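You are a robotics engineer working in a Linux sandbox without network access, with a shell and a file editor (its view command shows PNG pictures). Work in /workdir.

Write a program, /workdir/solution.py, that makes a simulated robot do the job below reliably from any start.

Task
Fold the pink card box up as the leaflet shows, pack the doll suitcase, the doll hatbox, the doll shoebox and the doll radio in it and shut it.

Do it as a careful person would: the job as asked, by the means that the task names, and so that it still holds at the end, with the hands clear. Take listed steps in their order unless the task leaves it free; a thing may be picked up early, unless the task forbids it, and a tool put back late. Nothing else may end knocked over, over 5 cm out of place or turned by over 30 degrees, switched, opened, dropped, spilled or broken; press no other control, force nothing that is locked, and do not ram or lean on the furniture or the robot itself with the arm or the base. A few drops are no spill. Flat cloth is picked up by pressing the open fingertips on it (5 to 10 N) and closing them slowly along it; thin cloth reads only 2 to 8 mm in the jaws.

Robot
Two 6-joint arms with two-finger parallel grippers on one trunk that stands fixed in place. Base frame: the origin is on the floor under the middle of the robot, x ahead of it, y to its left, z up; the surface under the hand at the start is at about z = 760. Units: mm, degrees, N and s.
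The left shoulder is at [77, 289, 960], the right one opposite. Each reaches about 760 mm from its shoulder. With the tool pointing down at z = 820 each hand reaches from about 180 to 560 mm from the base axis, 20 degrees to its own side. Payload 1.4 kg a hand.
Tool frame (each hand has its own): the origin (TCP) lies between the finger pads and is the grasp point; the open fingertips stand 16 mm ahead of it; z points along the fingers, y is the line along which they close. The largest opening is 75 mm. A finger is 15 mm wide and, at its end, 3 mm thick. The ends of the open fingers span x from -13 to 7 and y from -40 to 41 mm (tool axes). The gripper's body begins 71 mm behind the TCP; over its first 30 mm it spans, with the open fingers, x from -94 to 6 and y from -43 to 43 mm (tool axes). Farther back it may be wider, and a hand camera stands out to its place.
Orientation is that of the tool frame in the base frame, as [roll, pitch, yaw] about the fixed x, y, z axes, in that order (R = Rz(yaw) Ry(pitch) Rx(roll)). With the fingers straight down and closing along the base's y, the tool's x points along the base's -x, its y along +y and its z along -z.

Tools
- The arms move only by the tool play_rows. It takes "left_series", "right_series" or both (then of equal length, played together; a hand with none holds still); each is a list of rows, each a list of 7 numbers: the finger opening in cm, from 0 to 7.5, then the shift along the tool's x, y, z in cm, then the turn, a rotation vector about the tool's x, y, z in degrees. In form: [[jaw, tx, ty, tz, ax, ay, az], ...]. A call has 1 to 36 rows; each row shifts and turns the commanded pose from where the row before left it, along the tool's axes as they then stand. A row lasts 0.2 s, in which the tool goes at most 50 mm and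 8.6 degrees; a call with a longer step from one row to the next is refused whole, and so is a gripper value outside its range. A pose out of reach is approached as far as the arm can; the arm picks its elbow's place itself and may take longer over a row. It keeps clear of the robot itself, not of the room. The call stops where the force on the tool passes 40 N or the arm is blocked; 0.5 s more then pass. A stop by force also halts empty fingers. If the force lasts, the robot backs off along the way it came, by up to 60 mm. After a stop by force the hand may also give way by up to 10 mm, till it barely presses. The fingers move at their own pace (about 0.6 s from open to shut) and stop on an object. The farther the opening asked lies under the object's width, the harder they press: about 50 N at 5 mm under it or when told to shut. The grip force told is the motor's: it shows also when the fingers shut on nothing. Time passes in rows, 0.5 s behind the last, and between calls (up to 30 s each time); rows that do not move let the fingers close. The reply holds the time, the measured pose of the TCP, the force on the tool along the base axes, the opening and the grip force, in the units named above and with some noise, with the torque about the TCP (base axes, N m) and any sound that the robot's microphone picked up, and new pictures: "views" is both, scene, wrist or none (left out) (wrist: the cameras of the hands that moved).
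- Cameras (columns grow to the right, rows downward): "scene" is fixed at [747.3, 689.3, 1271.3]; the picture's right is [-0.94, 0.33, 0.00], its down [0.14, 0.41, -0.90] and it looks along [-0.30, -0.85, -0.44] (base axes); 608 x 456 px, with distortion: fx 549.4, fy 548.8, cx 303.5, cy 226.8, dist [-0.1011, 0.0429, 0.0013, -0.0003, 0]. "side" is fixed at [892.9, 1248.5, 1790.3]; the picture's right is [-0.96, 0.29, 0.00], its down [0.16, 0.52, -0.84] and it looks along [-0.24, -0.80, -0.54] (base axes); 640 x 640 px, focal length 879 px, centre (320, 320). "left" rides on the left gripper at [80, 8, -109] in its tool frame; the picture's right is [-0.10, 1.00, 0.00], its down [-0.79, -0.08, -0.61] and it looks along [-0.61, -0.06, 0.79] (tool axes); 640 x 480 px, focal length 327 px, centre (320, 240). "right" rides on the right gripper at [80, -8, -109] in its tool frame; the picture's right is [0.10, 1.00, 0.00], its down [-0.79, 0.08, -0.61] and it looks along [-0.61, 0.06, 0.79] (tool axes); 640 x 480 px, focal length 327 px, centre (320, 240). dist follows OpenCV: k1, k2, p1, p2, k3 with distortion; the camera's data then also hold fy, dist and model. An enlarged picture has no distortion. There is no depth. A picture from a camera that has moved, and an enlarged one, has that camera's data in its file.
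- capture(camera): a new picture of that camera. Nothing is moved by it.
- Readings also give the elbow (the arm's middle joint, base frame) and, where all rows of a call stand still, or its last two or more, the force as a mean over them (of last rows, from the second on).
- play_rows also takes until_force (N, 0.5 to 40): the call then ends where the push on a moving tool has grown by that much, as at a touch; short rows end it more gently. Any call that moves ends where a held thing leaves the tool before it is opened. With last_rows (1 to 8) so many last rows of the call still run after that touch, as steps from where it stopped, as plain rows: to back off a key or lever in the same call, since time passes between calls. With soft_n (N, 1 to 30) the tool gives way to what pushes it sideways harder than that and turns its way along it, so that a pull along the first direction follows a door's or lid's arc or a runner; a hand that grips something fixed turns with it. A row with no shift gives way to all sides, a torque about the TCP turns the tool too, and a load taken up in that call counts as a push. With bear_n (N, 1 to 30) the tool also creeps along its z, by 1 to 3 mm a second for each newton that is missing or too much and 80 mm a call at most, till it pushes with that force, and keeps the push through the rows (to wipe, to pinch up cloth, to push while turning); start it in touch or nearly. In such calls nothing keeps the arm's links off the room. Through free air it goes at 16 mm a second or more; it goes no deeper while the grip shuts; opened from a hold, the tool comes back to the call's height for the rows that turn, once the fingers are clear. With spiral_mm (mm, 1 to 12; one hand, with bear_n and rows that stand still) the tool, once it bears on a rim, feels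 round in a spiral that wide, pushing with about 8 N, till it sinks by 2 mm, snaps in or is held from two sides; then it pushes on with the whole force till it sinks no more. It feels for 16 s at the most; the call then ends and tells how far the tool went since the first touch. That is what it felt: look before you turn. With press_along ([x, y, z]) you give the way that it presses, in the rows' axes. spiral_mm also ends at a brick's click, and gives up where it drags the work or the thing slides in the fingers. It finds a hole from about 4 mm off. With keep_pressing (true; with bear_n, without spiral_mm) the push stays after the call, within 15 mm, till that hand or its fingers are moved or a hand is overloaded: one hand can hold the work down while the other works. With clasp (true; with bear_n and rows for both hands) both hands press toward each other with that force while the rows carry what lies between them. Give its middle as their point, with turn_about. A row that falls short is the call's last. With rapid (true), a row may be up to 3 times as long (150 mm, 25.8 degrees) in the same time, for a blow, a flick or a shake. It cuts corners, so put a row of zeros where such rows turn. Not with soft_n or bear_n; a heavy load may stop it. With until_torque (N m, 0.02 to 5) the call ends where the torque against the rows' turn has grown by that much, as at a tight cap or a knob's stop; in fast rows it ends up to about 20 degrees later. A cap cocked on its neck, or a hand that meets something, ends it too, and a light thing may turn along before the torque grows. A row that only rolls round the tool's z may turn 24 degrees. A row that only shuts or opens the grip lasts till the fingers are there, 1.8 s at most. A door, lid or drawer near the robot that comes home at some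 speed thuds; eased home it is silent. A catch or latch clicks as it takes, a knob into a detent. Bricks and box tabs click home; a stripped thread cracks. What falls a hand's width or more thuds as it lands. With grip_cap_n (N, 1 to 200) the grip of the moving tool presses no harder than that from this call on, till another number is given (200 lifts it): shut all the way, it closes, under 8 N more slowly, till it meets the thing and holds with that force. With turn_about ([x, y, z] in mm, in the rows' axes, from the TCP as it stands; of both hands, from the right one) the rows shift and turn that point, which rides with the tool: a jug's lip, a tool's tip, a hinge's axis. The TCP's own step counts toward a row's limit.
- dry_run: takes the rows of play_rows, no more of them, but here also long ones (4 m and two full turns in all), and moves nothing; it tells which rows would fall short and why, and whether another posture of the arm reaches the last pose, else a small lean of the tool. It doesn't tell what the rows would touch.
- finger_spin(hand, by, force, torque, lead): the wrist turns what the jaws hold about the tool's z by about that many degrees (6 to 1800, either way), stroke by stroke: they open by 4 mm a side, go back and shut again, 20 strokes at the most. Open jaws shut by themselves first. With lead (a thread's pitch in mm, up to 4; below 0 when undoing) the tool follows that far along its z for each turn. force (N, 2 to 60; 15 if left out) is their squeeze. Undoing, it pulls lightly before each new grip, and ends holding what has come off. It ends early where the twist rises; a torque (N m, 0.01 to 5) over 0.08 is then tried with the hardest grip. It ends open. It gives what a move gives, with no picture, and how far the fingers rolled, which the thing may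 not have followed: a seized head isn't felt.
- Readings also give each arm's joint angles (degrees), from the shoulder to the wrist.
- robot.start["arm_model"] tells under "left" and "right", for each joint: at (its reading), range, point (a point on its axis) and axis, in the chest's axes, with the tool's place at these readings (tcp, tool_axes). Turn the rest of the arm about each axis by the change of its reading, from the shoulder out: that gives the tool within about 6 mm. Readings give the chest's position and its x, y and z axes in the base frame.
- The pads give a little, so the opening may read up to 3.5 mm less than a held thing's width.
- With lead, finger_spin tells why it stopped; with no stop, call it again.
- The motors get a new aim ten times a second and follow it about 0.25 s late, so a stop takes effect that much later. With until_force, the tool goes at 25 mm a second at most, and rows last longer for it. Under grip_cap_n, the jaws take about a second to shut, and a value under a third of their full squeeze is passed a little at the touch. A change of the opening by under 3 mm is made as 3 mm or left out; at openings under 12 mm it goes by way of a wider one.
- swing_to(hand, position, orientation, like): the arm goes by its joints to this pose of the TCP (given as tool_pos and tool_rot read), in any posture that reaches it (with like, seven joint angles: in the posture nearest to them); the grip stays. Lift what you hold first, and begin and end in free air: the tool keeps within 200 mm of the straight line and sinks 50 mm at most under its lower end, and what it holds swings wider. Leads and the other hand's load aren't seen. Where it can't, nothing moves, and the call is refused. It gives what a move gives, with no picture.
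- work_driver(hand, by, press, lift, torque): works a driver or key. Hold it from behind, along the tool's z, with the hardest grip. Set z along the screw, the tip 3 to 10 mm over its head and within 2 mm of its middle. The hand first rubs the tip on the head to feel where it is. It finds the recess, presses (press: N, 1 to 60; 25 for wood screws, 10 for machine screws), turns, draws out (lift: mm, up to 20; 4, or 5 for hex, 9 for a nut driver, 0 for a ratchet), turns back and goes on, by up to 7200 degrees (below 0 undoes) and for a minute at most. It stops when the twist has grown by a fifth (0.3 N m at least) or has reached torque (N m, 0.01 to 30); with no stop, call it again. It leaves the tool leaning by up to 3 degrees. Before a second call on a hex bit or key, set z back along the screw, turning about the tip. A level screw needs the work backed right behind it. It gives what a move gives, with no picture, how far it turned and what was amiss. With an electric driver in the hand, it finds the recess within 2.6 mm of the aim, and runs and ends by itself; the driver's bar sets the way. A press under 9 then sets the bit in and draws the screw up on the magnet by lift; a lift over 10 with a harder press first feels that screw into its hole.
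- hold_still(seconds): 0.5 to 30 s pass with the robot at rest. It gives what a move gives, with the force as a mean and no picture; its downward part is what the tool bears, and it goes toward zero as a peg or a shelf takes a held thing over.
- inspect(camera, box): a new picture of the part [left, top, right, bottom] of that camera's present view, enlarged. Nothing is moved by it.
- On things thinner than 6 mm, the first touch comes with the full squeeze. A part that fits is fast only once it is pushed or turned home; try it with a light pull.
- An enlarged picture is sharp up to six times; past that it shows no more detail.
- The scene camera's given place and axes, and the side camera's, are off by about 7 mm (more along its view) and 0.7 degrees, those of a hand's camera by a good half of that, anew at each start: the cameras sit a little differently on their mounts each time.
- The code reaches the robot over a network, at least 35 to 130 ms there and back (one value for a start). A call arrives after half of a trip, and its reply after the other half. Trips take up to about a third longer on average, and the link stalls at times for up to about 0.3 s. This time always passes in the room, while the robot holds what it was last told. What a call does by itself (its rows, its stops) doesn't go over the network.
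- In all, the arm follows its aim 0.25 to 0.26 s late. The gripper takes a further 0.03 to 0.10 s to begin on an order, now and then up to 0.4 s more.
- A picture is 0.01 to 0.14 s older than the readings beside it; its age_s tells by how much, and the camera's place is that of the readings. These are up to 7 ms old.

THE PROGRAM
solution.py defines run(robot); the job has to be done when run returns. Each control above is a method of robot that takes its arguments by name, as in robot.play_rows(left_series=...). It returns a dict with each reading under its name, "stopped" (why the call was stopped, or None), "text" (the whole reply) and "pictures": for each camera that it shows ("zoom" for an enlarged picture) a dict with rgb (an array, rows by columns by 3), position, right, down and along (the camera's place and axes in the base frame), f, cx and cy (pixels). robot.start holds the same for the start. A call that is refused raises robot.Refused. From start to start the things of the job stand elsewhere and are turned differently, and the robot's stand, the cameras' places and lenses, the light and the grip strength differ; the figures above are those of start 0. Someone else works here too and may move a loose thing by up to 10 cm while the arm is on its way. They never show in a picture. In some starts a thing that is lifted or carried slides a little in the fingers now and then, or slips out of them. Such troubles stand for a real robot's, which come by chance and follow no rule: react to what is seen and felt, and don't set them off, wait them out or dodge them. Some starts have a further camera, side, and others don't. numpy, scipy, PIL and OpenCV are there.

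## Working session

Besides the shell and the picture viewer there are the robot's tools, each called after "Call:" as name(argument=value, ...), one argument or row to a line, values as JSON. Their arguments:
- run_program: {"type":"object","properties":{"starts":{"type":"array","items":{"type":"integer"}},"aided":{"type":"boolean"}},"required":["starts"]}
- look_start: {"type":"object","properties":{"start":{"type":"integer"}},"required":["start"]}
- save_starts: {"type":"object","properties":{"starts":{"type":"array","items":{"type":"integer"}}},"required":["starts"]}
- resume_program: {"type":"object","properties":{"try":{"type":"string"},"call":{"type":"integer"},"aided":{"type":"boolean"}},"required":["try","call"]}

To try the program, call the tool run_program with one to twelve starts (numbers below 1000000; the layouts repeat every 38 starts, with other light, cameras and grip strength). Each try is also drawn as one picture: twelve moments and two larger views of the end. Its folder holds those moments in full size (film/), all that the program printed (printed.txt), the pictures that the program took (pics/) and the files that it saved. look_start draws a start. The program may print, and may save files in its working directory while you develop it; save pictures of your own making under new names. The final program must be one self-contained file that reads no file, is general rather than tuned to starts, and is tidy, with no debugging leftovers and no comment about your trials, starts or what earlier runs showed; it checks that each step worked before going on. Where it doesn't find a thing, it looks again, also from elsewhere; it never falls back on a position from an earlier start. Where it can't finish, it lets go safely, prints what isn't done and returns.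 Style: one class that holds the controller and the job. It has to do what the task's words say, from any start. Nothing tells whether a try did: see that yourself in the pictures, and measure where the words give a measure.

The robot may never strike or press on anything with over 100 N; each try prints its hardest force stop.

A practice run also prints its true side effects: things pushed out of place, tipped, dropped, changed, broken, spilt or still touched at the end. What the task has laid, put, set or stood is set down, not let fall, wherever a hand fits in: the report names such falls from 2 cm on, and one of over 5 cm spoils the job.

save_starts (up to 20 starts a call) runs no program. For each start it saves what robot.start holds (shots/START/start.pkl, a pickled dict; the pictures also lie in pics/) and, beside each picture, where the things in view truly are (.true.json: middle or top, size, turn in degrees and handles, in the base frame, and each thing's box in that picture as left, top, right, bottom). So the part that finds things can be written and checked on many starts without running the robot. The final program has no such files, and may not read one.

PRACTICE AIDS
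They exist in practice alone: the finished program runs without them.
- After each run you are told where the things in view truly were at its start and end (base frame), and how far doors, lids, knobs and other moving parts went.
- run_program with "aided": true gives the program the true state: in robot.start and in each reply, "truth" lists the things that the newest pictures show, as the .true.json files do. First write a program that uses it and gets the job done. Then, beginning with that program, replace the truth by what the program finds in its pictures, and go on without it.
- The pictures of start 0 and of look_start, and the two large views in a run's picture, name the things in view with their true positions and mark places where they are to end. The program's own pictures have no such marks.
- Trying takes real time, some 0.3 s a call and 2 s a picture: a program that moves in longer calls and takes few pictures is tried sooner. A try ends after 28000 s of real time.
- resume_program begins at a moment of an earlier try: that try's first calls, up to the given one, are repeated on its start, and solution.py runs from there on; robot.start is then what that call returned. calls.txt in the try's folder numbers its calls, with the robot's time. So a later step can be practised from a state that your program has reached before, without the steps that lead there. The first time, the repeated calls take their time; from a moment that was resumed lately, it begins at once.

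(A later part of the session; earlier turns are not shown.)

```bash
cd /workdir/src; wc -l *.py | tail -40; grep -n "^    def \|^def \|^class " a_geom.py b_core.py c_job.py d_dev.py
```

```text
   521 a_geom.py
   720 b_core.py
   951 c_job.py
   131 d_dev.py
    15 e1.py
    10 e10.py
     6 e11.py
    16 e12.py
     8 e13.py
    39 e14.py
    27 e15.py
    14 e16.py
     6 e17.py
    15 e18.py
     4 e19.py
    43 e2.py
    23 e20.py
    13 e21.py
     5 e22.py
    34 e23.py
    25 e24.py
    43 e25.py
    41 e26.py
    28 e3.py
    30 e4.py
    16 e5.py
    16 e6.py
    13 e7.py
    15 e8.py
     6 e9.py
  2834 total
a_geom.py:22:def turn(vector):
a_geom.py:28:def about(axis, angle):
a_geom.py:34:def turn_of(matrix):
a_geom.py:38:def apply(matrix, vector):
a_geom.py:42:def unit(vector):
a_geom.py:46:def sin(angle):
a_geom.py:50:def cos(angle):
a_geom.py:54:def atan2(y, x):
a_geom.py:58:def acos(value):
a_geom.py:62:def varied(move, **changes):
a_geom.py:66:def variant(move, number):
a_geom.py:87:def arm_foot(hand):
a_geom.py:91:def chain(hand, q):
a_geom.py:107:def forward(hand, q):
a_geom.py:111:def inverse(hand, place, axes):
a_geom.py:130:def jacobian(hand, q, point):
a_geom.py:136:def shift_by(hand, q, change):
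a_geom.py:141:def joint_room(q):
a_geom.py:145:def finger_points(side, opening):
a_geom.py:152:def finger_tip(side, opening):
a_geom.py:157:def hand_balls(opening):
a_geom.py:173:def link_balls(points, directions, side):
a_geom.py:182:def foremost(axes, direction, depth=99.):
a_geom.py:200:def box_panels():
a_geom.py:202:    def mirror(outline):
a_geom.py:205:    def both(half):
a_geom.py:253:def carriers(name):
a_geom.py:261:def panel_frames(angles):
a_geom.py:271:def edge_samples(step=4):
a_geom.py:291:def outside(name, flat):
a_geom.py:299:def card_samples(step=18):
a_geom.py:312:def card_points(frames):
a_geom.py:317:def tilted(frames, angle):
a_geom.py:323:def panel_gap(frames, name, points):
a_geom.py:331:def card_between(frames, eye, points, own, upto=.995):
a_geom.py:349:def item_outline(name):
a_geom.py:357:def item_points(name, pose):
a_geom.py:371:def cells(points):
a_geom.py:376:def inside(mask):
a_geom.py:381:def distance_field(heights):
a_geom.py:392:def in_room(poses, points):
a_geom.py:400:def project(picture, points):
a_geom.py:411:def told_camera(picture):
a_geom.py:416:def white_of(image):
a_geom.py:423:def card_colour(image):
a_geom.py:429:def tinted(image, hue, card):
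a_geom.py:435:def disc(radius):
a_geom.py:439:def grown(mask, *radii):
a_geom.py:447:def lookup(view, image, points):
a_geom.py:454:def silhouette(view, points, parts, shrink=1):
a_geom.py:464:def weighed(view, votes, place, shrink):
a_geom.py:472:def cover(views, points, parts):
a_geom.py:476:def matches(views, masks):
a_geom.py:483:def climb(score, start, steps, halvings):
a_geom.py:496:def sample(image, pixels):
a_geom.py:501:def fingertip(grey, guess, reach=30):
b_core.py:13:class GivenUp(Exception):
b_core.py:17:class Trouble(Exception):
b_core.py:21:class OutOfReach(Trouble):
b_core.py:25:class Stopped(Trouble):
b_core.py:29:class Moved(Trouble):
b_core.py:33:class BoxJob:
b_core.py:34:    def __init__(self, robot):
b_core.py:52:    def reading(self, hand):
b_core.py:55:    def opening(self, hand):
b_core.py:58:    def angle(self, name):
b_core.py:61:    def angles(self, **changes):
b_core.py:67:    def shape(self, anchor='base', **changes):
b_core.py:74:    def supposing(self, pose=None, **creases):
b_core.py:82:    def box_frame(self, x=None):
b_core.py:86:    def arm_frame(self, hand, x=None):
b_core.py:94:    def tool(self, hand, q=None, x=None):
b_core.py:101:    def point(self, hand, tip):
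b_core.py:106:    def joints(self, hand, place, tool):
b_core.py:113:    def mount(self, hand, x):
b_core.py:117:    def camera(self, picture, x):
b_core.py:127:    def arm_balls(self, hand, q, opening):
b_core.py:137:    def shoot(self, name, box=None):
b_core.py:142:    def develop(self, name, picture):
b_core.py:150:    def arm_mask(self, picture, x):
b_core.py:170:    def view(self, picture):
b_core.py:177:    def card_cover(self, views, pose, angles):
b_core.py:180:    def find_box(self, pictures):
b_core.py:195:    def settle(self, poses, pictures):
b_core.py:206:    def find_items(self, names, pictures):
b_core.py:217:    def screened(self, view, place):
b_core.py:224:    def fit_item(self, name, views, pose, reach=45):
b_core.py:252:    def map_room(self, pictures):
b_core.py:284:    def edge_marks(self, picture, x, reach, mask):
b_core.py:328:    def edge_misses(self, picture, x, marks):
b_core.py:353:    def fit(self, picture, x, reaches, mask):
b_core.py:369:    def study(self, picture, tries=1):
b_core.py:381:    def study_fingers(self, hand, pictures):
b_core.py:394:    def measure(self, miss, free, spread):
b_core.py:407:    def forget(self, which, spread):
b_core.py:411:    def doubt(self, which, spread):
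b_core.py:416:    def card_gaps(self, centres, radii, frames, skip):
b_core.py:430:    def item_gap(self, name, points):
b_core.py:437:    def room_gaps(self, points):
b_core.py:442:    def gaps(self, hand, q, opening, frames=None, skip=(), other=None):
b_core.py:461:    def apart(self, hand, q, opening, other_q, other_opening):
b_core.py:469:    def beam_gap(self, hand, q):
b_core.py:475:    def clearance(self, hand, q, opening, **options):
b_core.py:478:    def way_between(self, hand, start, end, opening, margin, other, tries):
b_core.py:509:    def rows(self, hand, goals, jaws, extra):
b_core.py:524:    def play(self, hand, goals, jaws, extra=0., resumes=3):
b_core.py:545:    def send(self, hand, rows, **options):
b_core.py:554:    def heed_stop(self):
b_core.py:561:    def stay(self, hand):
b_core.py:566:    def clamp(self, hand, jaw, force=200):
b_core.py:573:    def travel(self, hand, way, jaw):
b_core.py:588:    def aim_anew(self, hand):
b_core.py:599:    def push(self, hand, q, force, tip=(0, 0, 15)):
b_core.py:605:    def follow(self, hand, places, axes=None, jaws=None, forces=0., tip=(0, 0, 15), step=4):
b_core.py:624:    def leans(self, most=60, count=6000):
b_core.py:632:    def lookouts(self, hand, low, high, steep, count=60000):
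b_core.py:643:    def in_sight(axes, eyes, points):
b_core.py:648:    def survey(self, count):
b_core.py:667:    def calibrate(self, hand, count=4):
b_core.py:679:    def look_around(self):
b_core.py:703:    def card_shown(self, picture):
b_core.py:707:    def close_up(self, name):
b_core.py:716:    def look(self, **expected):
c_job.py:4:    def options(self, hand, move, count):
c_job.py:36:    def pins(self, region):
c_job.py:46:    def holds(self, move):
c_job.py:56:    def card_clear(self, poses, move):
c_job.py:62:    def choose(self, moves, busy=None):
c_job.py:98:    def side_by_side(self, hand, move, q, held_q, held_jaw, merit, least):
c_job.py:113:    def arrange(self, moves, busy=None):
c_job.py:133:    def confirm(self):
c_job.py:139:    def bring(self, ends, margin=10):
c_job.py:158:    def pin(self, hold, press):
c_job.py:170:    def unpin(self):
c_job.py:181:    def upright(self, across, lean, pitch=35, count=1500):
c_job.py:190:    def edge_stroke(self, name, top, press=0, back=30):
c_job.py:211:    def lift_edge(self, hand, move):
c_job.py:226:    def squash(self, hand, move):
c_job.py:238:    def fold_flat(self, moves, _):
c_job.py:259:    def lead(self, hand, places, forces, tip, jaws=None, offset=0, along_force=False):
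c_job.py:274:    def grip(self, name, shapes, slant=55, opening=36, pivot=False, count=2500, **more):
c_job.py:289:    def take(self, hand, move, force=200):
c_job.py:293:    def let_go(self, hand, opening=36, way=45):
c_job.py:298:    def ajar_moves(self, name, tries):
c_job.py:313:    def tip(self, hand, move):
c_job.py:320:    def set_ajar(self, moves, _):
c_job.py:326:    def touching(self, name, spots, shapes, axes, side=0):
c_job.py:340:    def ear_move(self, name):
c_job.py:364:    def fold_ear(self, moves, _):
c_job.py:373:    def steer(self, hand, move, keys):
c_job.py:384:    def roll_move(self):
c_job.py:420:    def roll_front(self, moves, _):
c_job.py:433:    def seat_tabs(self, hand, seat):
c_job.py:456:    def tab_move(self):
c_job.py:464:    def prods(self, direction, least, best, count=4000):
c_job.py:474:    def back_moves(self, top=88):
c_job.py:479:    def break_back(self, moves, _):
c_job.py:488:    def on_panel(self, name, y, gap=0., **creases):
c_job.py:493:    def lid_move(self):
c_job.py:511:    def tuck_move(self):
c_job.py:526:    def shut_lid(self, moves, _):
c_job.py:564:    def item_frame(self, name):
c_job.py:569:    def put(self, name, foot, yaw):
c_job.py:573:    def packed(self, name):
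c_job.py:578:    def picks(self, name, steepest, count=4000):
c_job.py:596:    def lays(self, name, steepest, feet, yaws, merit, count=1500, **more):
c_job.py:610:    def fetch_moves(self, name, count=3000):
c_job.py:621:    def pack_moves(self, name, count=6000):
c_job.py:633:    def spot(self, name, hand):
c_job.py:640:    def seek(self, name):
c_job.py:648:    def carry(self, moves, _):
c_job.py:705:    def wall_grips(self, shapes):
c_job.py:709:    def within_reach(self, poses, moves, count=90):
c_job.py:733:    def chances(self, poses, moves):
c_job.py:747:    def tilt(self):
c_job.py:751:    def ways(self):
c_job.py:776:    def make_room(self, groups):
c_job.py:804:    def steps_in_reach(self, groups):
c_job.py:815:    def can(self, step):
c_job.py:822:    def way_back(cost, node):
c_job.py:830:    def shift_box(self, pose):
c_job.py:837:    def slide(self, poses):
c_job.py:867:    def steps(self):
c_job.py:897:    def advance(self, groups):
c_job.py:911:    def withdraw(self):
c_job.py:923:    def work(self):
d_dev.py:11:def slim(p):
d_dev.py:15:class Spy:
d_dev.py:16:    def __init__(self, robot, job):
d_dev.py:19:    def __getattr__(self, name):
d_dev.py:31:class Dev(BoxJob):
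d_dev.py:34:    def __init__(self, robot):
d_dev.py:39:    def say(self, *a, loud=False):
d_dev.py:43:    def trace(self, *a):
d_dev.py:46:    def take_truth(self, reply):
d_dev.py:50:    def ta(self):
d_dev.py:59:    def tb(self):
d_dev.py:62:    def true_angles(self):
d_dev.py:65:    def status(self, hand, tag='', tip=(0, 0, 15)):
d_dev.py:70:    def follow(self, hand, places, axes=None, jaws=None, forces=0., tip=(0, 0, 15), step=4):
d_dev.py:75:    def choose(self, moves, busy=None):
d_dev.py:81:    def update(self, pictures, names):
d_dev.py:96:    def fit_item(self, name, views, pose, reach=45):
d_dev.py:103:    def settle(self, poses, pictures):
d_dev.py:108:    def slide(self, poses):
d_dev.py:111:    def advance(self, groups):
d_dev.py:117:    def save(self, name):
d_dev.py:124:    def load(self, folder, call):
d_dev.py:128:    def go(self):
```

```bash
cd /workdir/src; sed -n 1,290p c_job.py
```

```text
    # ------------------------------------------------------------ choosing poses

    def options(self, hand, move, count):
        """The best of a move's variants that this hand can do: their numbers, joint readings and merits."""
        move.axes = np.broadcast_to(move.axes, move.places.shape + (3,))
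        q, room = self.joints(hand, move.places, move.axes)
        room = room.min(1)
        merit, reached = move.merit + .3 * np.minimum(room, 18), np.nonzero(room > 5)[0]
        for failed in self.failed[hand]:
            merit -= 7 * np.exp(-((q[:, 1] - failed) ** 2).sum(1) / 40 ** 2)
        for k, load in getattr(move, 'loads', {}).items():
            extra = self.push(hand, q[reached, k], load)
            give = shift_by(hand, q[reached, k], extra) / GIVE
            merit[reached] -= 12 * np.maximum(give - .8, 0)
            room[reached] *= (give < 1.3) & (joint_room(q[reached, k] + extra) > 2)
        order, slacks = np.argsort(self.random.normal(size=len(room)) * (1 + count / 50) - merit), np.full(len(room), 8.)
        order, found = order[room[order] > 5], np.zeros(0, int)
        for first in range(0, min(len(order), 1500), 4 * count):
            keep = order[first:first + 4 * count]
            for k, (jaw, shape) in enumerate(zip(move.jaws, move.shapes)):
                if len(keep):
                    gaps = self.gaps(hand, q[keep, k], jaw, shape, skip=('arm', *move.skip))
                    slack = np.min([gap for name, gap in gaps.items() if name not in move.touch], 0)
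                    slacks[keep] = np.minimum(slacks[keep], slack)
                    keep = keep[(slack > 1.5) & (np.min(list(gaps.values()), 0) > -3)]
            for k, load in getattr(move, 'loads', {}).items():
                keep = keep[self.beam_gap(hand, q[keep, k] + self.push(hand, q[keep, k], load)) > 4]
            found = np.r_[found, keep]
            if len(found) >= count:
                break
        merit += .5 * (slacks - 8)
        found = found[np.argsort(-merit[found])][:count]
        return found, q[found], merit[found]

    def pins(self, region):
        """A move in which the shut fingers come down on flat card, between two corners."""
        axes = self.leans(50, 2500)
        spots = np.c_[self.random.uniform(*region, (len(axes), 2)), np.full(len(axes), 3.)]
        tips = foremost(axes, -Z) + np.outer(-2 * np.sign(axes[:, 2, 1]), Y)
        under = [name for name in NAMES if panel_gap(self.shape(), name, spots).min() < 8 and abs(self.angle(name)) < 20]
        merit = -.1 * acos(-axes[:, 2, 2]) - .02 * np.linalg.norm(spots[:, :2] - np.mean(region, 0), axis=1)
        return SimpleNamespace(places=(spots - apply(axes, tips))[:, None] + [30 * Z, 0 * Z], axes=axes[:, None].repeat(2, 1),
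                               merit=merit, jaws=[0, 0], touch=('table', *under), skip=(), spot=spots, tip=tips)

    def holds(self, move):
        """Ways to hold the box down during a move: by a press in its region or, if it has none, by the front wall."""
        held = move.shapes[:getattr(move, 'release', None)]
        shapes = [self.shape(), *held[::-max(1, len(held) // 5)]]
        keys, ways = np.minimum(range(len(shapes)), 1), [self.pins(move.region) if move.region else self.grip('front', [], opening=28)]
        if self.hold and move.region and np.array_equal(np.clip(self.hold.spot[:2], *move.region), self.hold.spot[:2]):
            ways.insert(0, varied(self.hold, merit=np.array([6.]), places=self.hold.places[None], axes=self.hold.axes[None], kept=True))
        return [varied(way, places=way.places[:, keys], axes=way.axes[:, keys], shapes=shapes, jaws=way.jaws[0] + 0 * keys, loads={1: move.press})
                for way in ways]

    def card_clear(self, poses, move):
        """For each pose of the box, whether the card that a move raises stays clear of the things around."""
        points, now = np.array([card_points(shape) for shape in move.shapes[::-2]]), card_points(self.shape())
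        points = points[points[..., 2] > now[:, 2] + 12][::3]
        return (self.field[cells(in_room(poses, points))] > 0).all(1)

    def choose(self, moves, busy=None):
        """The best hand and variant among some moves, its joint readings, and the other hand's hold if one is needed.
        A busy hand stays where it is."""
        @lru_cache(None)
        def helps(hand, k):
            ways = [way for way in self.holds(moves[k]) if getattr(way, 'hand', hand) == hand]
            return [(way, *self.options(hand, way, 200 // len(ways))) for way in ways]

        @lru_cache(None)
        def sequels(hand, k):
            return self.options(hand, moves[k].sequel, 60)[1]

        choices, best = [], (-np.inf,)
        for k, move in enumerate(moves):
            for hand in sorted(set(getattr(move, 'hands', SIDE)) - {busy}) * int(self.card_clear(self.x[None, BOX], move)[0]):
                choices += [(merit, hand, k, number, q) for number, q, merit in zip(*self.options(hand, move, 24))]
        for merit, hand, k, number, q in sorted(choices, key=lambda choice: -choice[0]):
            move, other = moves[k], OTHER[hand]
            if not hasattr(move, 'region'):
                if not busy or self.apart(hand, q, max(move.jaws), self.reading(busy), 0).min() > 5:
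                    return hand, variant(move, number), q, None
                continue
            if hasattr(move, 'sequel') and (self.apart(hand, q[-2], 0, sequels(other, k), 0).min(1) > 12).sum() < 4:
                continue
            for way, held, held_q, held_merit in helps(other, k):
                both = merit + held_merit + 4
                if hasattr(move, 'out'):
                    both -= .1 * abs(np.cross(np.reshape(way.spot, (-1, 3))[held] - move.places[number, 1], move.out)[:, 2])
                both = self.side_by_side(hand, move, q, held_q, way.jaws[0], both, best[0] + 1)
                if both.max(initial=-np.inf) > best[0]:
                    hold = self.hold if hasattr(way, 'kept') else varied(variant(way, held[both.argmax()]), hand=other)
                    best = both.max(), hand, variant(move, number), q, hold
        if len(best) == 1:
            raise OutOfReach('no pose of the arms reaches the place')
        return best[1:]

    def side_by_side(self, hand, move, q, held_q, held_jaw, merit, least):
        """The merits of holds during a move, lowered where the arms come close; holds under the least are ruled out.
        The robot also keeps apart the poses that the arms are sent to in order to push."""
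        held_q = np.concatenate([held_q[:, :2], held_q[:, 1:2] + self.push(OTHER[hand], held_q[:, 1:2], move.press)], 1)
        last = getattr(move, 'release', len(q)) - 1
        poses = [(k, q[k], 0) for k in (0, *range(last, 0, -2))] + \
                [(k, q[k] + self.push(hand, q[k], load), 5) for k, load in getattr(move, 'loads', {}).items()]
        lowered = merit.copy()
        for k, pose, ease in poses:
            rest = lowered > least
            if rest.any():
                apart = (self.apart(hand, pose, move.jaws[k], held_q[rest][:, [1, 2] if k else [0, 0]], held_jaw) + [ease, 5]).min(1)
                lowered[rest] = np.where(apart > 5, np.minimum(lowered[rest], merit[rest] - 4 + .2 * apart), -np.inf)
        return np.where(lowered > least, lowered, -np.inf)

    def arrange(self, moves, busy=None):
        """Chooses a hand and a variant among some moves, holds the box with the other hand if the move asks for
        that, and brings the hand to the move's first pose."""
        hand, move, q, hold = self.choose(moves, busy)
        self.failed[hand].append(q[1])
        ends = {hand: (q[0], move.jaws[0])}
        if hold is None or hold is not self.hold:
            self.unpin()
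            if hold:
                ends[hold.hand] = self.joints(hold.hand, hold.places[0], hold.axes[0])[0], hold.jaws[0]
                self.failed[hold.hand].append(ends[hold.hand][0])
            elif not busy and self.apart(hand, q, 75, self.reading(OTHER[hand]), 75).min() < 25:
                ends[OTHER[hand]] = PARK, self.jaw[OTHER[hand]]
        self.bring(ends)
        if not busy:
            self.confirm()
        if hold:
            self.pin(hold, move.press)
        return hand, move

    def confirm(self):
        pose = self.x[BOX]
        self.look()
        if (abs(self.x[BOX] - pose) > [9, 9, 4]).any():
            raise Moved('the box has moved')

    def bring(self, ends, margin=10):
        """Takes the hands to their joint readings and openings, one after the other, parking one if it is in the way."""
        orders = [[(hand, *ends[hand]) for hand in order] for order in permutations(ends)]
        parked = {hand: (hand, PARK, self.jaw[hand]) for hand in ends}
        orders += [[parked[order[-1][0]], *order] for order in orders] + \
                  [[parked[step[0]] for step in order] + order for order in orders if len(order) > 1]
        for tries, order in product((0, 60, 400), orders):
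            state, ways = {hand: (self.reading(hand), self.opening(hand)) for hand in SIDE}, []
            for hand, end, jaw in order:
                ways.append(self.way_between(hand, state[hand][0], end, max(jaw, state[hand][1]), margin, state[OTHER[hand]], tries))
                state[hand] = end, jaw
                if ways[-1] is None:
                    break
            else:
                for (hand, _, jaw), way in zip(order, ways):
                    self.travel(hand, way, jaw)
                return
        raise Trouble('the arms find no free way')

    def pin(self, hold, press):
        """Presses the box on the table with a force."""
        hand, place, tip = hold.hand, hold.places[1], getattr(hold, 'tip', TIP)
        if not self.hold and hold.jaws[0]:
            self.take(hand, hold)
        elif not self.hold:
            place = place + self.lead(hand, [place + 9 * Z], [0 * Z], tip) * [1, 1, .5]
            self.follow(hand, [place - Z] * 3, forces=[-2 * Z, press * Z * .6, press], tip=tip, step=6)
        if np.linalg.norm(self.force[hand] - press) > 1:
            self.follow(hand, self.tool(hand, self.goal[hand])[0], forces=press, tip=tip)
        self.hold, hold.press = hold, press

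    def unpin(self):
        hold, self.hold = self.hold, None
        if hold and hold.jaws[0]:
            self.follow(hold.hand, self.tool(hold.hand, self.goal[hold.hand])[0])
            self.let_go(hold.hand, hold.jaws[0])
        elif hold:
            place = self.tool(hold.hand, self.goal[hold.hand])[0]
            self.follow(hold.hand, [place, place + 33 * Z], tip=hold.tip, step=9)

    # ------------------------------------------------------------ folding

    def upright(self, across, lean, pitch=35, count=1500):
        """Tool axes whose fingers close along a level direction and lean toward it, and the finger on that side."""
        side = self.random.choice([-1., 1.], count)
        y = np.outer(side, across)
        pitches = self.random.uniform(-pitch, pitch, count)
        axes = about(np.cross(Z, across), self.random.uniform(*lean, count)) @ about(across, pitches) @ \
            np.stack([np.cross(y, -Z), y, 0 * y - Z], -1)
        return axes, side, -.1 * abs(pitches)

    def edge_stroke(self, name, top, press=0, back=30):
        """A move in which the outer finger's pad leads a panel's free edge from the table up and over. Then it goes back
        beyond the upright; from 27 mm on, the inner finger draws the panel with it."""
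        (_, point, axis, *_), (length, along, region) = PANELS[name], STROKES[name]
        out, angles = np.cross(Z, axis), np.r_[0, 0, np.linspace(np.clip(self.angle(name), 8, 60), 78, 6), 90, 103, 120, 135, 150, 176]
        angles = np.r_[angles[angles < top - 4], top]
        axes, side, merit = self.upright(out, (4, 8))
        jaws = np.interp(angles, [45, 90], [60, 30])
        tips = foremost(axes, -Z)[:, None] + np.multiply.outer(np.outer(side, jaws / 2), Y)
        shift = self.random.uniform(*along, len(axes))
        radial, normal = (np.outer(f(angles), out) + np.outer(g(angles), Z) for f, g in ((cos, sin), (sin, lambda a: -cos(a))))
        path = point + 1.5 * normal + radial * np.where(angles < 82, length, length - 11)[:, None] \
            - np.outer(np.where(angles < 82, np.minimum(length * sin(angles), 7 + angles / 10), 0), Z + .1 * out)
        path[:2] += [5 * out + 30 * Z, 5 * out]
        return SimpleNamespace(places=path + np.outer(shift, abs(axis))[:, None] - apply(axes[:, None], tips), axes=axes[:, None],
                               jaws=jaws, tips=tips, shapes=[self.shape()] * 2 + [self.shape(**{name: a}) for a in angles[2:]],
                               merit=merit - .03 * abs(shift - np.mean(along)), touch=('table', PANELS[name][0], 'base'),
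                               skip=[other for other in NAMES if name in carriers(other)], angles=angles[2:], out=out, length=length,
                               name=name, region=region, press=TORQUE / length * out - 24 * Z, squash=press, back=back,
                               loads={1: -2.1 * TORQUE / length * out, 4: -2 * TORQUE / length * out, -1: -.8 * press * Z})

    def lift_edge(self, hand, move):
        """Lifts a panel that lies flat by the friction of a fingertip on its edge."""
        out, tip, length, angle, force = move.out, move.tips[0], move.length, 0, np.linalg.norm(move.loads[1])
        self.follow(hand, move.places[1] - [0 * Z, Z], move.axes[1], forces=[0 * Z, -2.5 * Z], tip=tip, step=5)
        self.follow(hand, self.stay(hand), forces=-force * out - 2 * Z, tip=tip)
        start, hinge = self.stay(hand), self.point(hand, tip) - length * out
        for goal in range(12, 80, 9):
            ahead, along, normal = about(np.cross(out, Z), np.array([goal, angle + 4, angle + 94])) @ out
            self.follow(hand, start + length * (ahead - out), forces=TORQUE / length * min(angle / 14 + .5, 1) * normal - force * along, tip=tip, step=2)
            spoke = self.point(hand, tip) - hinge
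            angle = atan2(spoke[2], spoke @ out)
            if angle > 34 or spoke @ along < length - 12:
                break
        self.follow(hand, [self.stay(hand) + 6 * Z, move.places[0] + 20 * Z + 4 * out], move.axes[1], tip=tip, step=6)

    def squash(self, hand, move):
        """Presses a panel that leans inward as far down as it goes, by force and not by way."""
        tip, axes = move.tips[-1], move.axes[-1]
        for share in (.3, .5, .75, 1, 1, 1):
            spoke = self.point(hand, tip) - PANELS[move.name][1]
            angle = 90 + atan2(-spoke @ move.out, spoke[2])
            spot = self.point(hand, tip) + (move.length - 14 - np.hypot(spoke @ move.out, spoke[2])) * (cos(angle) * move.out + sin(angle) * Z)
            slant = min(angle + 20, 170)
            self.follow(hand, spot - axes @ tip, axes, forces=max(share * move.squash, 8) * (cos(slant) * Z - sin(slant) * move.out), tip=tip)
            if angle > 168:
                break

    def fold_flat(self, moves, _):
        """Pushes a panel that is ajar up and over, and lets it come back."""
        hand, move = self.arrange(moves)
        force, tip = TORQUE / move.length, move.tips[6]
        self.follow(hand, move.places[1] - [0 * Z, Z], move.axes[1], forces=[0 * Z, -Z], tip=tip, step=6)
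        inward = force * np.interp(move.angles, [15, 45, 80, 135], [2.1, 1.8, 1.1, 1])
        upward = force * np.interp(move.angles, [0, 15, 40, 90, 135], [0, .45, .4, 0, -1.3])
        forces, rest = np.outer(upward, Z) - np.outer(inward, move.out), self.angle(move.name)
        if rest > 30:
            forces *= np.clip((move.angles - rest) / (.6 * rest + 30), .1, 1)[:, None]
        if move.squash:
            self.follow(hand, move.places[2:11], jaws=move.jaws[2:11], forces=forces[:9], tip=tip, step=3)
            with suppress(Stopped):
                self.squash(hand, move)
        else:
            self.follow(hand, move.places[2:6], jaws=move.jaws[2:6], forces=forces[:4], tip=tip, step=3)
            self.lead(hand, move.places[6:], .7 * forces[4:], tip, move.jaws[6:])
        clear = move.places[8] + move.back * move.out
        self.follow(hand, [*move.places[:7:-1], clear, clear + 30 * Z], move.axes[1], tip=tip, step=7)
        self.look(**{move.name: 90 if move.squash else 55})

    def lead(self, hand, places, forces, tip, jaws=None, offset=0, along_force=False):
        """Leads the tool through places against a load that is only roughly known. Gives the offset that it took."""
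        axes = self.tool(hand, self.goal[hand])[1]
        for k, (place, force) in enumerate(zip(places, forces)):
            for _ in range(3):
                self.follow(hand, place + offset, jaws=None if jaws is None else jaws[k], forces=force, tip=tip, step=3)
                miss = place + axes @ tip - self.point(hand, tip)
                if along_force:
                    miss = unit(force) * (miss @ unit(force))
                self.trace('miss', miss)
                offset = offset + .8 * np.clip(miss, -10, 10)
                if np.linalg.norm(miss) < (3 if k == len(places) - 1 else 8):
                    break
        return offset

    def grip(self, name, shapes, slant=55, opening=36, pivot=False, count=2500, **more):
        """A move in which the fingers come over a wall's edge, take it by its faces and go with it through these shapes.
        With pivot, the wall may do some of its turning between the pads."""
        (ends, inward), k, side = GRIPS[name], NUMBER[name], self.random.choice([-1., 1.], count)
        slants, share = self.random.uniform(-slant, slant, count), self.random.random(count)
        y, z = np.outer(side, Z), apply(about(Z, slants), inward)
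        axes, shapes = np.stack([np.cross(y, z), y, z], -1), [self.shape()] * 2 + shapes
        turns, shifts = np.array([s[0][k] for s in shapes]), np.array([s[1][k] for s in shapes])
        places = (ends[0] + np.outer(share, np.subtract(ends[1], ends[0])))[:, None] - np.eye(len(shapes))[0, :, None] * 45 * z[:, None]
        slip = pivot * self.random.random(count)
        swings = turn(np.multiply.outer(-slip, turn_of(turns @ turns[0].T))) @ turns if pivot else turns
        return SimpleNamespace(places=apply(turns, places) + shifts, axes=swings @ axes[:, None], shapes=shapes,
                               jaws=[opening] * 2 + [3] * (len(shapes) - 2), merit=-.06 * abs(slants) - 2 * abs(share - .5) - 3 * slip,
                               touch=(), skip=(name, 'top', 'inner', 'earL', 'earR') if name == 'front' else (name,), **more)

    def take(self, hand, move, force=200):
        self.follow(hand, move.places[1], move.axes[1], step=7)
```

```bash
cd /workdir/src; sed -n 290,563p c_job.py
```

```text
        self.follow(hand, move.places[1], move.axes[1], step=7)
        return self.clamp(hand, 0, force)

    def let_go(self, hand, opening=36, way=45):
        place, axes = self.tool(hand, self.goal[hand])
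        self.clamp(hand, opening)
        self.follow(hand, place - way * axes[:, 2], step=8)

    def ajar_moves(self, name, tries):
        """Moves that bend a crease of flat card: the rest of the blank is tipped up by a wall that stands while
        the panel is held down, or a fingertip lifts the panel's edge."""
        (region, walls), top, moves = TIPPING[name], min(46 + 6 * tries, 64), []
        shapes = [self.shape(name, **{name: a}) for a in np.linspace(0, top, 5)[1:]]
        for move in [self.grip(wall, shapes, 45) for wall in walls if self.angle(wall) > 70]:
            lever = np.linalg.norm(move.places[:, 3] - move.places[:, 2], axis=1) / np.radians(top / 4)
            moves.append(varied(move, name=name, region=region, press=-22 * Z, action=self.tip, lever=lever,
                                merit=move.merit - .15 * np.maximum(min(100, lever.max()) - lever, 0)))
        if name in STROKES and (name.startswith('side') or tries > 1):
            move = self.edge_stroke(name, 45)
            push = -min(3 + .4 * tries, 4) * TORQUE / move.length * move.out
            moves.append(varied(move, action=self.lift_edge, merit=move.merit - 12, loads={1: push, -1: push}, press=move.press - 3 * Z))
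        return moves

    def tip(self, hand, move):
        self.take(hand, move)
        self.follow(hand, move.places[2:], move.axes[2:], forces=(.5 + TORQUE / move.lever) * unit(np.diff(move.places[1:], axis=0)), step=6)
        self.follow(hand, move.places[-2:0:-1], move.axes[-2:0:-1], step=8)
        self.let_go(hand)
        self.unpin()

    def set_ajar(self, moves, _):
        """Bends a panel's crease so far that it stays off the table."""
        hand, move = self.arrange(moves)
        move.action(hand, move)
        self.look(**{move.name: 10})

    def touching(self, name, spots, shapes, axes, side=0):
        """Where a fingertip is when its finger just touches a panel's outer face, over these spots of the panel and
        in these shapes, and the points of the panel that it touches. Side names the finger, or is 0 for both."""
        balls, k = hand_balls(0), NUMBER[name]
        finger = balls[(balls[:, 3] == 0) & (balls[:, 2] > -46), :3] - TIP
        mine = np.outer(np.broadcast_to(side, len(axes)), finger[:, 1]) >= 0
        axes, tips, contacts = np.broadcast_to(axes, (len(axes), len(shapes), 3, 3)), [], []
        for i, ((x, y, gap), (turns, shifts)) in enumerate(zip(spots, shapes)):
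            flat = finger @ np.swapaxes(axes[:, i], 1, 2) @ turns[k] + [x, y, 0]
            first = np.where((outside(name, flat) < 0) & mine, flat[..., 2], -99).argmax(1)
            contacts.append(flat[np.arange(len(flat)), first])
            tips.append(turns[k] @ [x, y, 0] + shifts[k] - np.outer(contacts[-1][:, 2] + gap, turns[k][:, 2]))
        return np.stack(tips, 1), np.stack(contacts, 1)

    def ear_move(self, name):
        """A move that swings an ear in and pinches it on its side. Unless the other ear props the side, it is
        pushed near its foot, or the side would tip in and the ear's corner catch on the floor."""
        (sx, sy), wall, start = np.sign(PANELS[name][3][0]), PANELS[name][0], min(self.angle(name), 70)
        propped = max(self.angle(ear + name[-1]) for ear in ('ear', 'rear') if ear != name[:-1]) > 70
        angles = np.r_[start, start, [a for a in (-20, 5, 30, 55, 80, 105, 130, 155, 180) if a > start + 5]]
        heights = np.interp(angles, [80, 130], [28 if propped else 18, 33])
        spots = np.c_[sx * (96.5 + heights), sy * np.interp(angles, [55, 130], [114, 104]), np.r_[12, 12, 0 * angles[3:], -6]]
        shapes = [self.shape(**{name: a, wall: np.interp(a, [30, 105], [88, 92])}) for a in angles]
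        axes, side, merit = self.upright(-sx * X, (0, 0), 45, 2000)
        twist = self.random.uniform(-1, 1, (len(axes), 3)) * [20, 25, 50] * self.random.random((len(axes), 1))
        axes = turn(twist[:, None] * np.interp(angles, [30, 105], [1, 0])[:, None]) @ axes[:, None]
        tips, contacts = self.touching(name, spots, shapes, axes, side)
        high, far = (abs(contacts[..., :2]) - [96.5, 68.3]).T
        tipping = (high / np.maximum(far, 1))[(angles > 0) & (angles < 100)].mean(0)
        merit = .6 * merit - (4 if propped else 20) * tipping - .02 * np.linalg.norm(twist, axis=1)
        jaws = np.clip(98 - sx * tips[..., 0] + np.interp(angles, [30, 55, 80, 180], [-50, -20, 12, -4]), 0, 75)
        places = tips - apply(axes, finger_tip(side[:, None], jaws))
        places[:, 0] += (68 - heights[0]) * Z
        forces = 2 * np.c_[-sx * cos(angles), -sy * sin(angles), 0 * angles] * (angles < 170)[:, None]
        return SimpleNamespace(places=places, axes=axes, openings=jaws, jaws=np.median(jaws, 0), shapes=shapes, merit=merit,
                               touch=(wall,), skip=(name,), forces=forces, name=name, propped=propped,
                               region=np.add(((-70, -75), (70, 75)), (0, 25 * sy)).tolist(), press=-20 * Z)

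    def fold_ear(self, moves, _):
        """Folds an ear so far that it springs back to square."""
        hand, move = self.arrange(moves)
        self.follow(hand, move.places[1], move.axes[1], move.openings[1], step=9)
        self.follow(hand, move.places[2:], move.axes[2:], move.openings[2:], move.forces[2:], step=6)
        place = move.places[-1] * [0, 1, 1] + np.sign(move.places[-1, 0]) * (89 if move.propped else 96) * X
        self.follow(hand, [place, place + 36 * Z], jaws=12, step=6)
        self.look(**{move.name: 90})

    def steer(self, hand, move, keys):
        """Follows some of a move's poses one by one, and learns how much of its forces the card really takes."""
        forces, share = move.forces, 1
        for k in keys:
            self.follow(hand, move.places[k], move.axes[k], move.jaws[k], share * forces[k], step=5)
            (place, axes), (goal, goal_axes) = self.tool(hand), self.tool(hand, self.goal[hand])
            aside, aside_axes = self.tool(hand, self.goal[hand] + self.push(hand, self.goal[hand], forces[k]))
            ahead, given = (forces[k] @ (p + a @ TIP - goal - goal_axes @ TIP) for p, a in ((place, axes), (aside, aside_axes)))
            share = np.clip(share - .8 * ahead / given, .5, 1.7)
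            self.trace('share', share)

    def roll_move(self):
        """A move in which one fingertip stands the front wall up and rolls its top and the inner wall over the
        ears, while the other finger comes down outside the front wall. A wall that has been rolled before is
        stood up by the outer finger. A key holds the inner fingertip's y and z, the opening, the lean, three creases
        and the force along y and z."""
        axes, side, merit = self.upright(-Y, (-3, 3), 25)
        keys, bends = [], (self.angle('top'), self.angle('inner'))
        curl, steep = sum(bends), np.interp(sum(bends), [55, 100], [40, 20])
        slope = np.array([cos(steep), sin(steep)])
        for a in np.linspace(min(self.angle('front') + .5 * curl * (curl < 30), 50), 88, 6):
            force = np.interp(a, [15, 45], [5.5, 2]), np.interp(a, [15, 45, 88], [1.5, .6, 0])
            if curl < 30:
                keys.append((-75.5 - 101.4 * cos(a), max(101.4 * sin(a) - np.interp(a, [40, 88], [13, 22]), 2), 0, 12, a, 0, 0, *force))
            elif curl < 55:
                keys.append((*self.on_panel('inner', -152, 2, front=a)[1:], 0, 12, a, *bends, *force))
            else:
                keys.append((*75 * slope + [-73 - 52 * cos(a), 48 * sin(a) - 5], 75, steep, a, *bends, 4, 0))
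        for least, room, lean in ((25, -20, 14), (45, 0, 16), (65, 15, 18), (85, 18, 20), (105, 12, 20), (118, 2, 14)):
            a = np.clip(curl, least, 118)
            top = min(a - 12, 90)
            _, y, z = self.on_panel('inner', -154.4, 2 * (a < 90), front=90, top=top, inner=a - top)
            keys.append((y, z, max(y + 73 + room, 0) / cos(lean), lean, 90, top, a - top, 5 * max(cos(a), 0), -np.interp(a, [85, 118], [5.5, 8]) * sin(a)))
            if curl >= 55 and least < 80:
                keys[-1] = (*52 * slope + [-73, 44], 52, steep, 90, *bends, 4, 0)
        y, z, *rest = keys[0]
        keys = np.array([(y - 14, z + 35 + 15 * (curl > 30), *rest), (y - 14, z, *rest), *keys, (-39, 22, 34, 4, 90, 90, 48, 2, -8),
                         (-39, 5, 34, 0, 90, 90, 56, 2, -7), (-39, 75, 34, 0, 90, 90, 90, 0, 0)])
        axes = about(X, keys[:, 3]) @ axes[:, None]
        tips = foremost(axes[:, -1], -Z)[:, None] - np.multiply.outer(np.outer(side, keys[:, 2] / 2), Y)
        shift = self.random.uniform(-45, 45, len(axes))
        places = np.c_[0 * keys[:, 0], keys[:, :2]] + np.outer(shift, X)[:, None] - apply(axes, tips)
        return SimpleNamespace(places=places, axes=axes, jaws=keys[:, 2], merit=1.5 * merit - .05 * abs(shift), touch=('table',),
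                               shapes=[self.shape(front=a, top=b, inner=c) for a, b, c in keys[:, 4:7]], skip=('front', 'top', 'inner'),
                               forces=np.c_[0 * keys[:, 0], keys[:, 7:]], seat=places[:, -1] - [0, 11.5, 75], loads={12: -8 * Z, -2: -25 * Z},
                               region=((-70, 25 if curl >= 55 else 5), (70, 60)), press=-22 * Z)

    def roll_front(self, moves, _):
        """Rolls the front wall over the ears and seats its tabs."""
        hand, move = self.arrange(moves)
        if hasattr(move, 'forces'):
            self.follow(hand, move.places[1], move.axes[1], step=7)
            self.follow(hand, move.places[2:8], move.axes[2:8], move.jaws[2:8], move.forces[2:8], step=6)
            self.look(front=85)
            if self.angle('front') < 55:
                raise Trouble("the front wall didn't come up")
            self.steer(hand, move, range(8, 13))
            self.follow(hand, move.places[13:16], move.axes[13:16], move.jaws[13:16], move.forces[13:16])
        self.seat_tabs(hand, move.seat)

    def seat_tabs(self, hand, seat):
        """Pinches the inner wall against the front wall and draws it down with a light grip, until its tabs click.
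        At the seat the fingertips would stand on the table between the two."""
        for height in (14, 8, 18, 12):
            self.follow(hand, seat + [0, 8, height])
            self.trace('pinch', self.clamp(hand, 0))
            if self.opening(hand) < 11.3:
                break
            self.clamp(hand, self.opening(hand) + 18)
        for grip in (12, 12, 15, 10):
            if self.clicks > 1 or not 6 < self.clamp(hand, 0) < 13:
                break
            self.clamp(hand, 0, grip)
            with suppress(Stopped):
                self.follow(hand, [self.stay(hand)] * 3, forces=np.outer([-8, -16, -25], Z))
            self.follow(hand, self.stay(hand))
            if self.clicks < 2:
                self.clamp(hand, 15)
                self.lead(hand, [seat + 20 * Z], [0 * Z], TIP)
        self.clamp(hand, self.opening(hand) + 19)
        self.follow(hand, seat + [[0, 2, 16], [0, 0, 70]], step=6)
        self.look(**dict(front=90, top=81, inner=99) if self.clicks > 1 else dict(front=55, top=55, inner=62))

    def tab_move(self):
        """A move in which the fingers come down on both sides of the rolled front wall."""
        axes, _, merit = self.upright(-Y, (-3, 3), 30)
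        shift = self.random.uniform(-40, 40, len(axes))
        seats = np.outer(shift, X) - 67.5 * Y - apply(axes, foremost(axes, -Z))
        return SimpleNamespace(places=seats[:, None] + [[0, 8, 80], [0, 8, 6]], axes=axes[:, None], jaws=[36, 36], shapes=[self.shape()] * 2,
                               seat=seats, loads={1: -23 * Z}, merit=merit - .05 * abs(shift), touch=('base',), skip=('front', 'top', 'inner', 'earL', 'earR'))

    def prods(self, direction, least, best, count=4000):
        """Tool axes in which the shut fingers' tip goes ahead in a level direction, with the tip, the lean of the
        fingers' leading face and a merit."""
        axes, balls = self.leans(58, count), hand_balls(0)
        tips = foremost(axes, unit(direction - .5 * Z))
        above = (balls[(balls[:, 3] == 0) & (balls[:, 2] < -10), :3] - tips[:, None]) @ np.swapaxes(axes, 1, 2)
        lean = atan2(-above @ direction, above[..., 2]).min(1)
        good = (lean > least) & (above[..., 2].min(1) > 0)
        return axes[good], tips[good], lean[good], -.08 * abs(lean[good] - best) - .06 * acos(-axes[good, 2, 2])

    def back_moves(self, top=88):
        """Moves that lift the lid by a wing."""
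        shapes = [self.shape(back=a, lid=6) for a in np.linspace(self.angle('back'), top, 7)[1:]]
        return [self.grip(name, shapes, 50, pivot=True, region=MIDDLE, press=-16 * Z) for name in ('wingL', 'wingR')]

    def break_back(self, moves, _):
        """Lifts the lid and lets it come back, so that it stays ajar."""
        hand, move = self.arrange(moves)
        self.take(hand, move, 12)
        self.follow(hand, move.places[2:], move.axes[2:], forces=[1.7 * turns[NUMBER['lid']][:, 2] for turns, _ in move.shapes[2:]], step=7)
        self.follow(hand, move.places[-2:3:-1], move.axes[-2:3:-1], step=8)
        self.let_go(hand)
        self.look(back=28, lid=2)

    def on_panel(self, name, y, gap=0., **creases):
        """A point over the middle of a panel's outer face, after changes of the creases."""
        turns, shifts = self.shape(**creases)
        return turns[NUMBER[name]] @ [0, y, -gap] + shifts[NUMBER[name]]

    def lid_move(self):
        """A move in which the shut fingertips go under the lid's end and lead it over."""
        axes, tips, lean, merit = self.prods(-Y, 5, 25, 9000)
        backs, rest = np.linspace(self.angle('back'), 88, 5), self.angle('lid')
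        back, lid, inward = np.array([(backs[0], rest, 22)] * 3 + [(a, max(rest, 10), 24) for a in backs[1:]] +
                                     [(90, REL - 12, 30), (90, REL, 40), (90, 50, 56), (90, 62, 70), (90, 90, 70)], float).T
        total = back + lid
        along, normal = np.c_[0 * back, cos(total), sin(total)], np.c_[0 * back, -sin(total), cos(total)]
        corner = 71.5 * Y + 1.5 * Z + 48 * np.c_[0 * back, cos(back), sin(back)] + 135.5 * along - 3.5 * normal
        corner[:2] += [(30 + 40 * max(cos(total[0] + self.angle('flap')), 0)) * Y + 15 * Z, 20 * Y]
        slope = np.minimum(lean[:, None], 90 - total)
        shift = self.random.uniform(-25, 25, len(axes))
        places = corner - inward[:, None] * np.stack([0 * slope, sin(slope), cos(slope)], -1) + (np.outer(shift, X) - apply(axes, tips))[:, None]
        forces = (normal + np.outer(np.clip(total - 110, 0, 15) / -30, [1, 1, 1]) * along) * (TORQUE / (135 - inward))[:, None]
        return SimpleNamespace(places=places, axes=axes[:, None], tip=tips, jaws=0 * back, merit=merit - .04 * abs(shift),
                               shapes=[self.shape(back=a, lid=b) for a, b in zip(back, lid)], touch=('lid', 'flap'), skip=(),
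                               region=None, press=1.5 * Y - 7 * Z, forces=forces, release=9, sequel=self.tuck_move())

    def tuck_move(self):
        """A move in which the upright fingers' face carries the flap's edge over the front wall."""
        axes, tips, lean, merit = (part[:2500] for part in self.prods(Y, 3, 10, 20000))
        rest = self.angle('flap')
        lid, flap = np.array([(62, rest)] * 3 + [(62, (2 * rest + 100) / 3), (63, (rest + 200) / 3), (65, 101)]).T
        shapes = [self.shape(back=89, lid=a, flap=b) for a, b in zip(lid, flap)]
        edges = np.array([self.on_panel('flap', 293.5, back=89, lid=a, flap=b) for a, b in zip(lid, flap)])
        edges[:2] += [-26 * Y + 15 * Z, -12 * Y]
        shift = self.random.uniform(-30, 30, len(axes))
        places = edges + (np.outer(shift, X) + 12 * (np.outer(np.tan(np.radians(lean)), Y) - Z) - apply(axes, tips))[:, None]
        turns = np.array([turns[NUMBER['flap']] for turns, _ in shapes])
        forces = .8 * TORQUE / 40 * ((flap - rest) / (104 - rest))[:, None] * turns[:, :, 2] - 1.5 * turns[:, :, 1]
        return SimpleNamespace(places=places, axes=axes[:, None], tip=tips, jaws=0 * lid, shapes=shapes, forces=forces, lids=lid,
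                               merit=merit - .04 * abs(shift) - .5 * np.maximum(lean - 16, 0), touch=('top', 'inner'), skip=('flap',))

    def shut_lid(self, moves, _):
        """One hand brings the lid over and presses on it. The other, which held the box until then, bends the
        flap in, so that it goes down behind the front wall. There it springs against the wall and holds the lid."""
        def on_lid(lid):
            return move.places[-1] + self.on_panel('lid', 185, back=90, lid=lid) - self.on_panel('lid', 185, back=90, lid=62)

        def pressing(lid, force):
            """The force on the lid that holds it against its crease and against a force on the flap's edge."""
            normal = self.shape(back=90, lid=lid)[0][NUMBER['lid']][:, 2]
            push = normal * (.9 * TORQUE + 110 * force[2] + 15 * force[1]) / 65
            return push - max(force[1] + push[1], 0) * Y

        hand, move = self.arrange(moves)
        self.follow(hand, move.places[1], move.axes[1], tip=move.tip, step=8)
        self.follow(hand, move.places[2:], forces=move.forces[2:], tip=move.tip, step=6)
        if (move.places[-1] - self.tool(hand)[0]) @ unit(move.forces[-1]) > 20:
            self.follow(hand, move.places[-3::-1], tip=move.tip, step=6)
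            raise Trouble('the lid catches on the walls')
        self.x[CREASES], hold, self.hold = self.angles(back=90, lid=62), self.hold, None
        self.follow(hold.hand, hold.places[1] + [0 * Z, 8 * Z - 4 * Y, 25 * Z - 50 * Y], tip=hold.tip, step=7)
        other, tuck = self.arrange([self.tuck_move()], busy=hand)
        self.look(back=90, lid=62)
        self.follow(other, tuck.places[1], tip=tuck.tip, step=6)
        offset = 0
        for place, force, lid in list(zip(tuck.places, tuck.forces, tuck.lids))[2:]:
            self.follow(other, place + offset, forces=force, tip=tuck.tip)
            self.follow(hand, on_lid(lid), forces=pressing(lid, force), tip=move.tip)
            offset = self.lead(other, [place], [force], tuck.tip, offset=offset)
        force = force + 1.5 * Z
        self.follow(other, place + offset - 2 * Z, forces=force, tip=tuck.tip)
        lower = self.lead(hand, [on_lid(72), on_lid(80)], [pressing(72, force), pressing(80, force)], move.tip, along_force=True)
        self.follow(other, [self.stay(other) + 8 * Z - 6 * Y, place + 30 * Z - 30 * Y], tip=tuck.tip, step=6)
        self.lead(hand, [on_lid(91)], [pressing(91, 2 * Z)], move.tip, offset=lower / 2, along_force=True)
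        self.follow(hand, [self.stay(hand), on_lid(90) + 50 * Z], tip=move.tip, step=6)
        self.look(back=90, lid=90, flap=90)

    # ------------------------------------------------------------ packing
```

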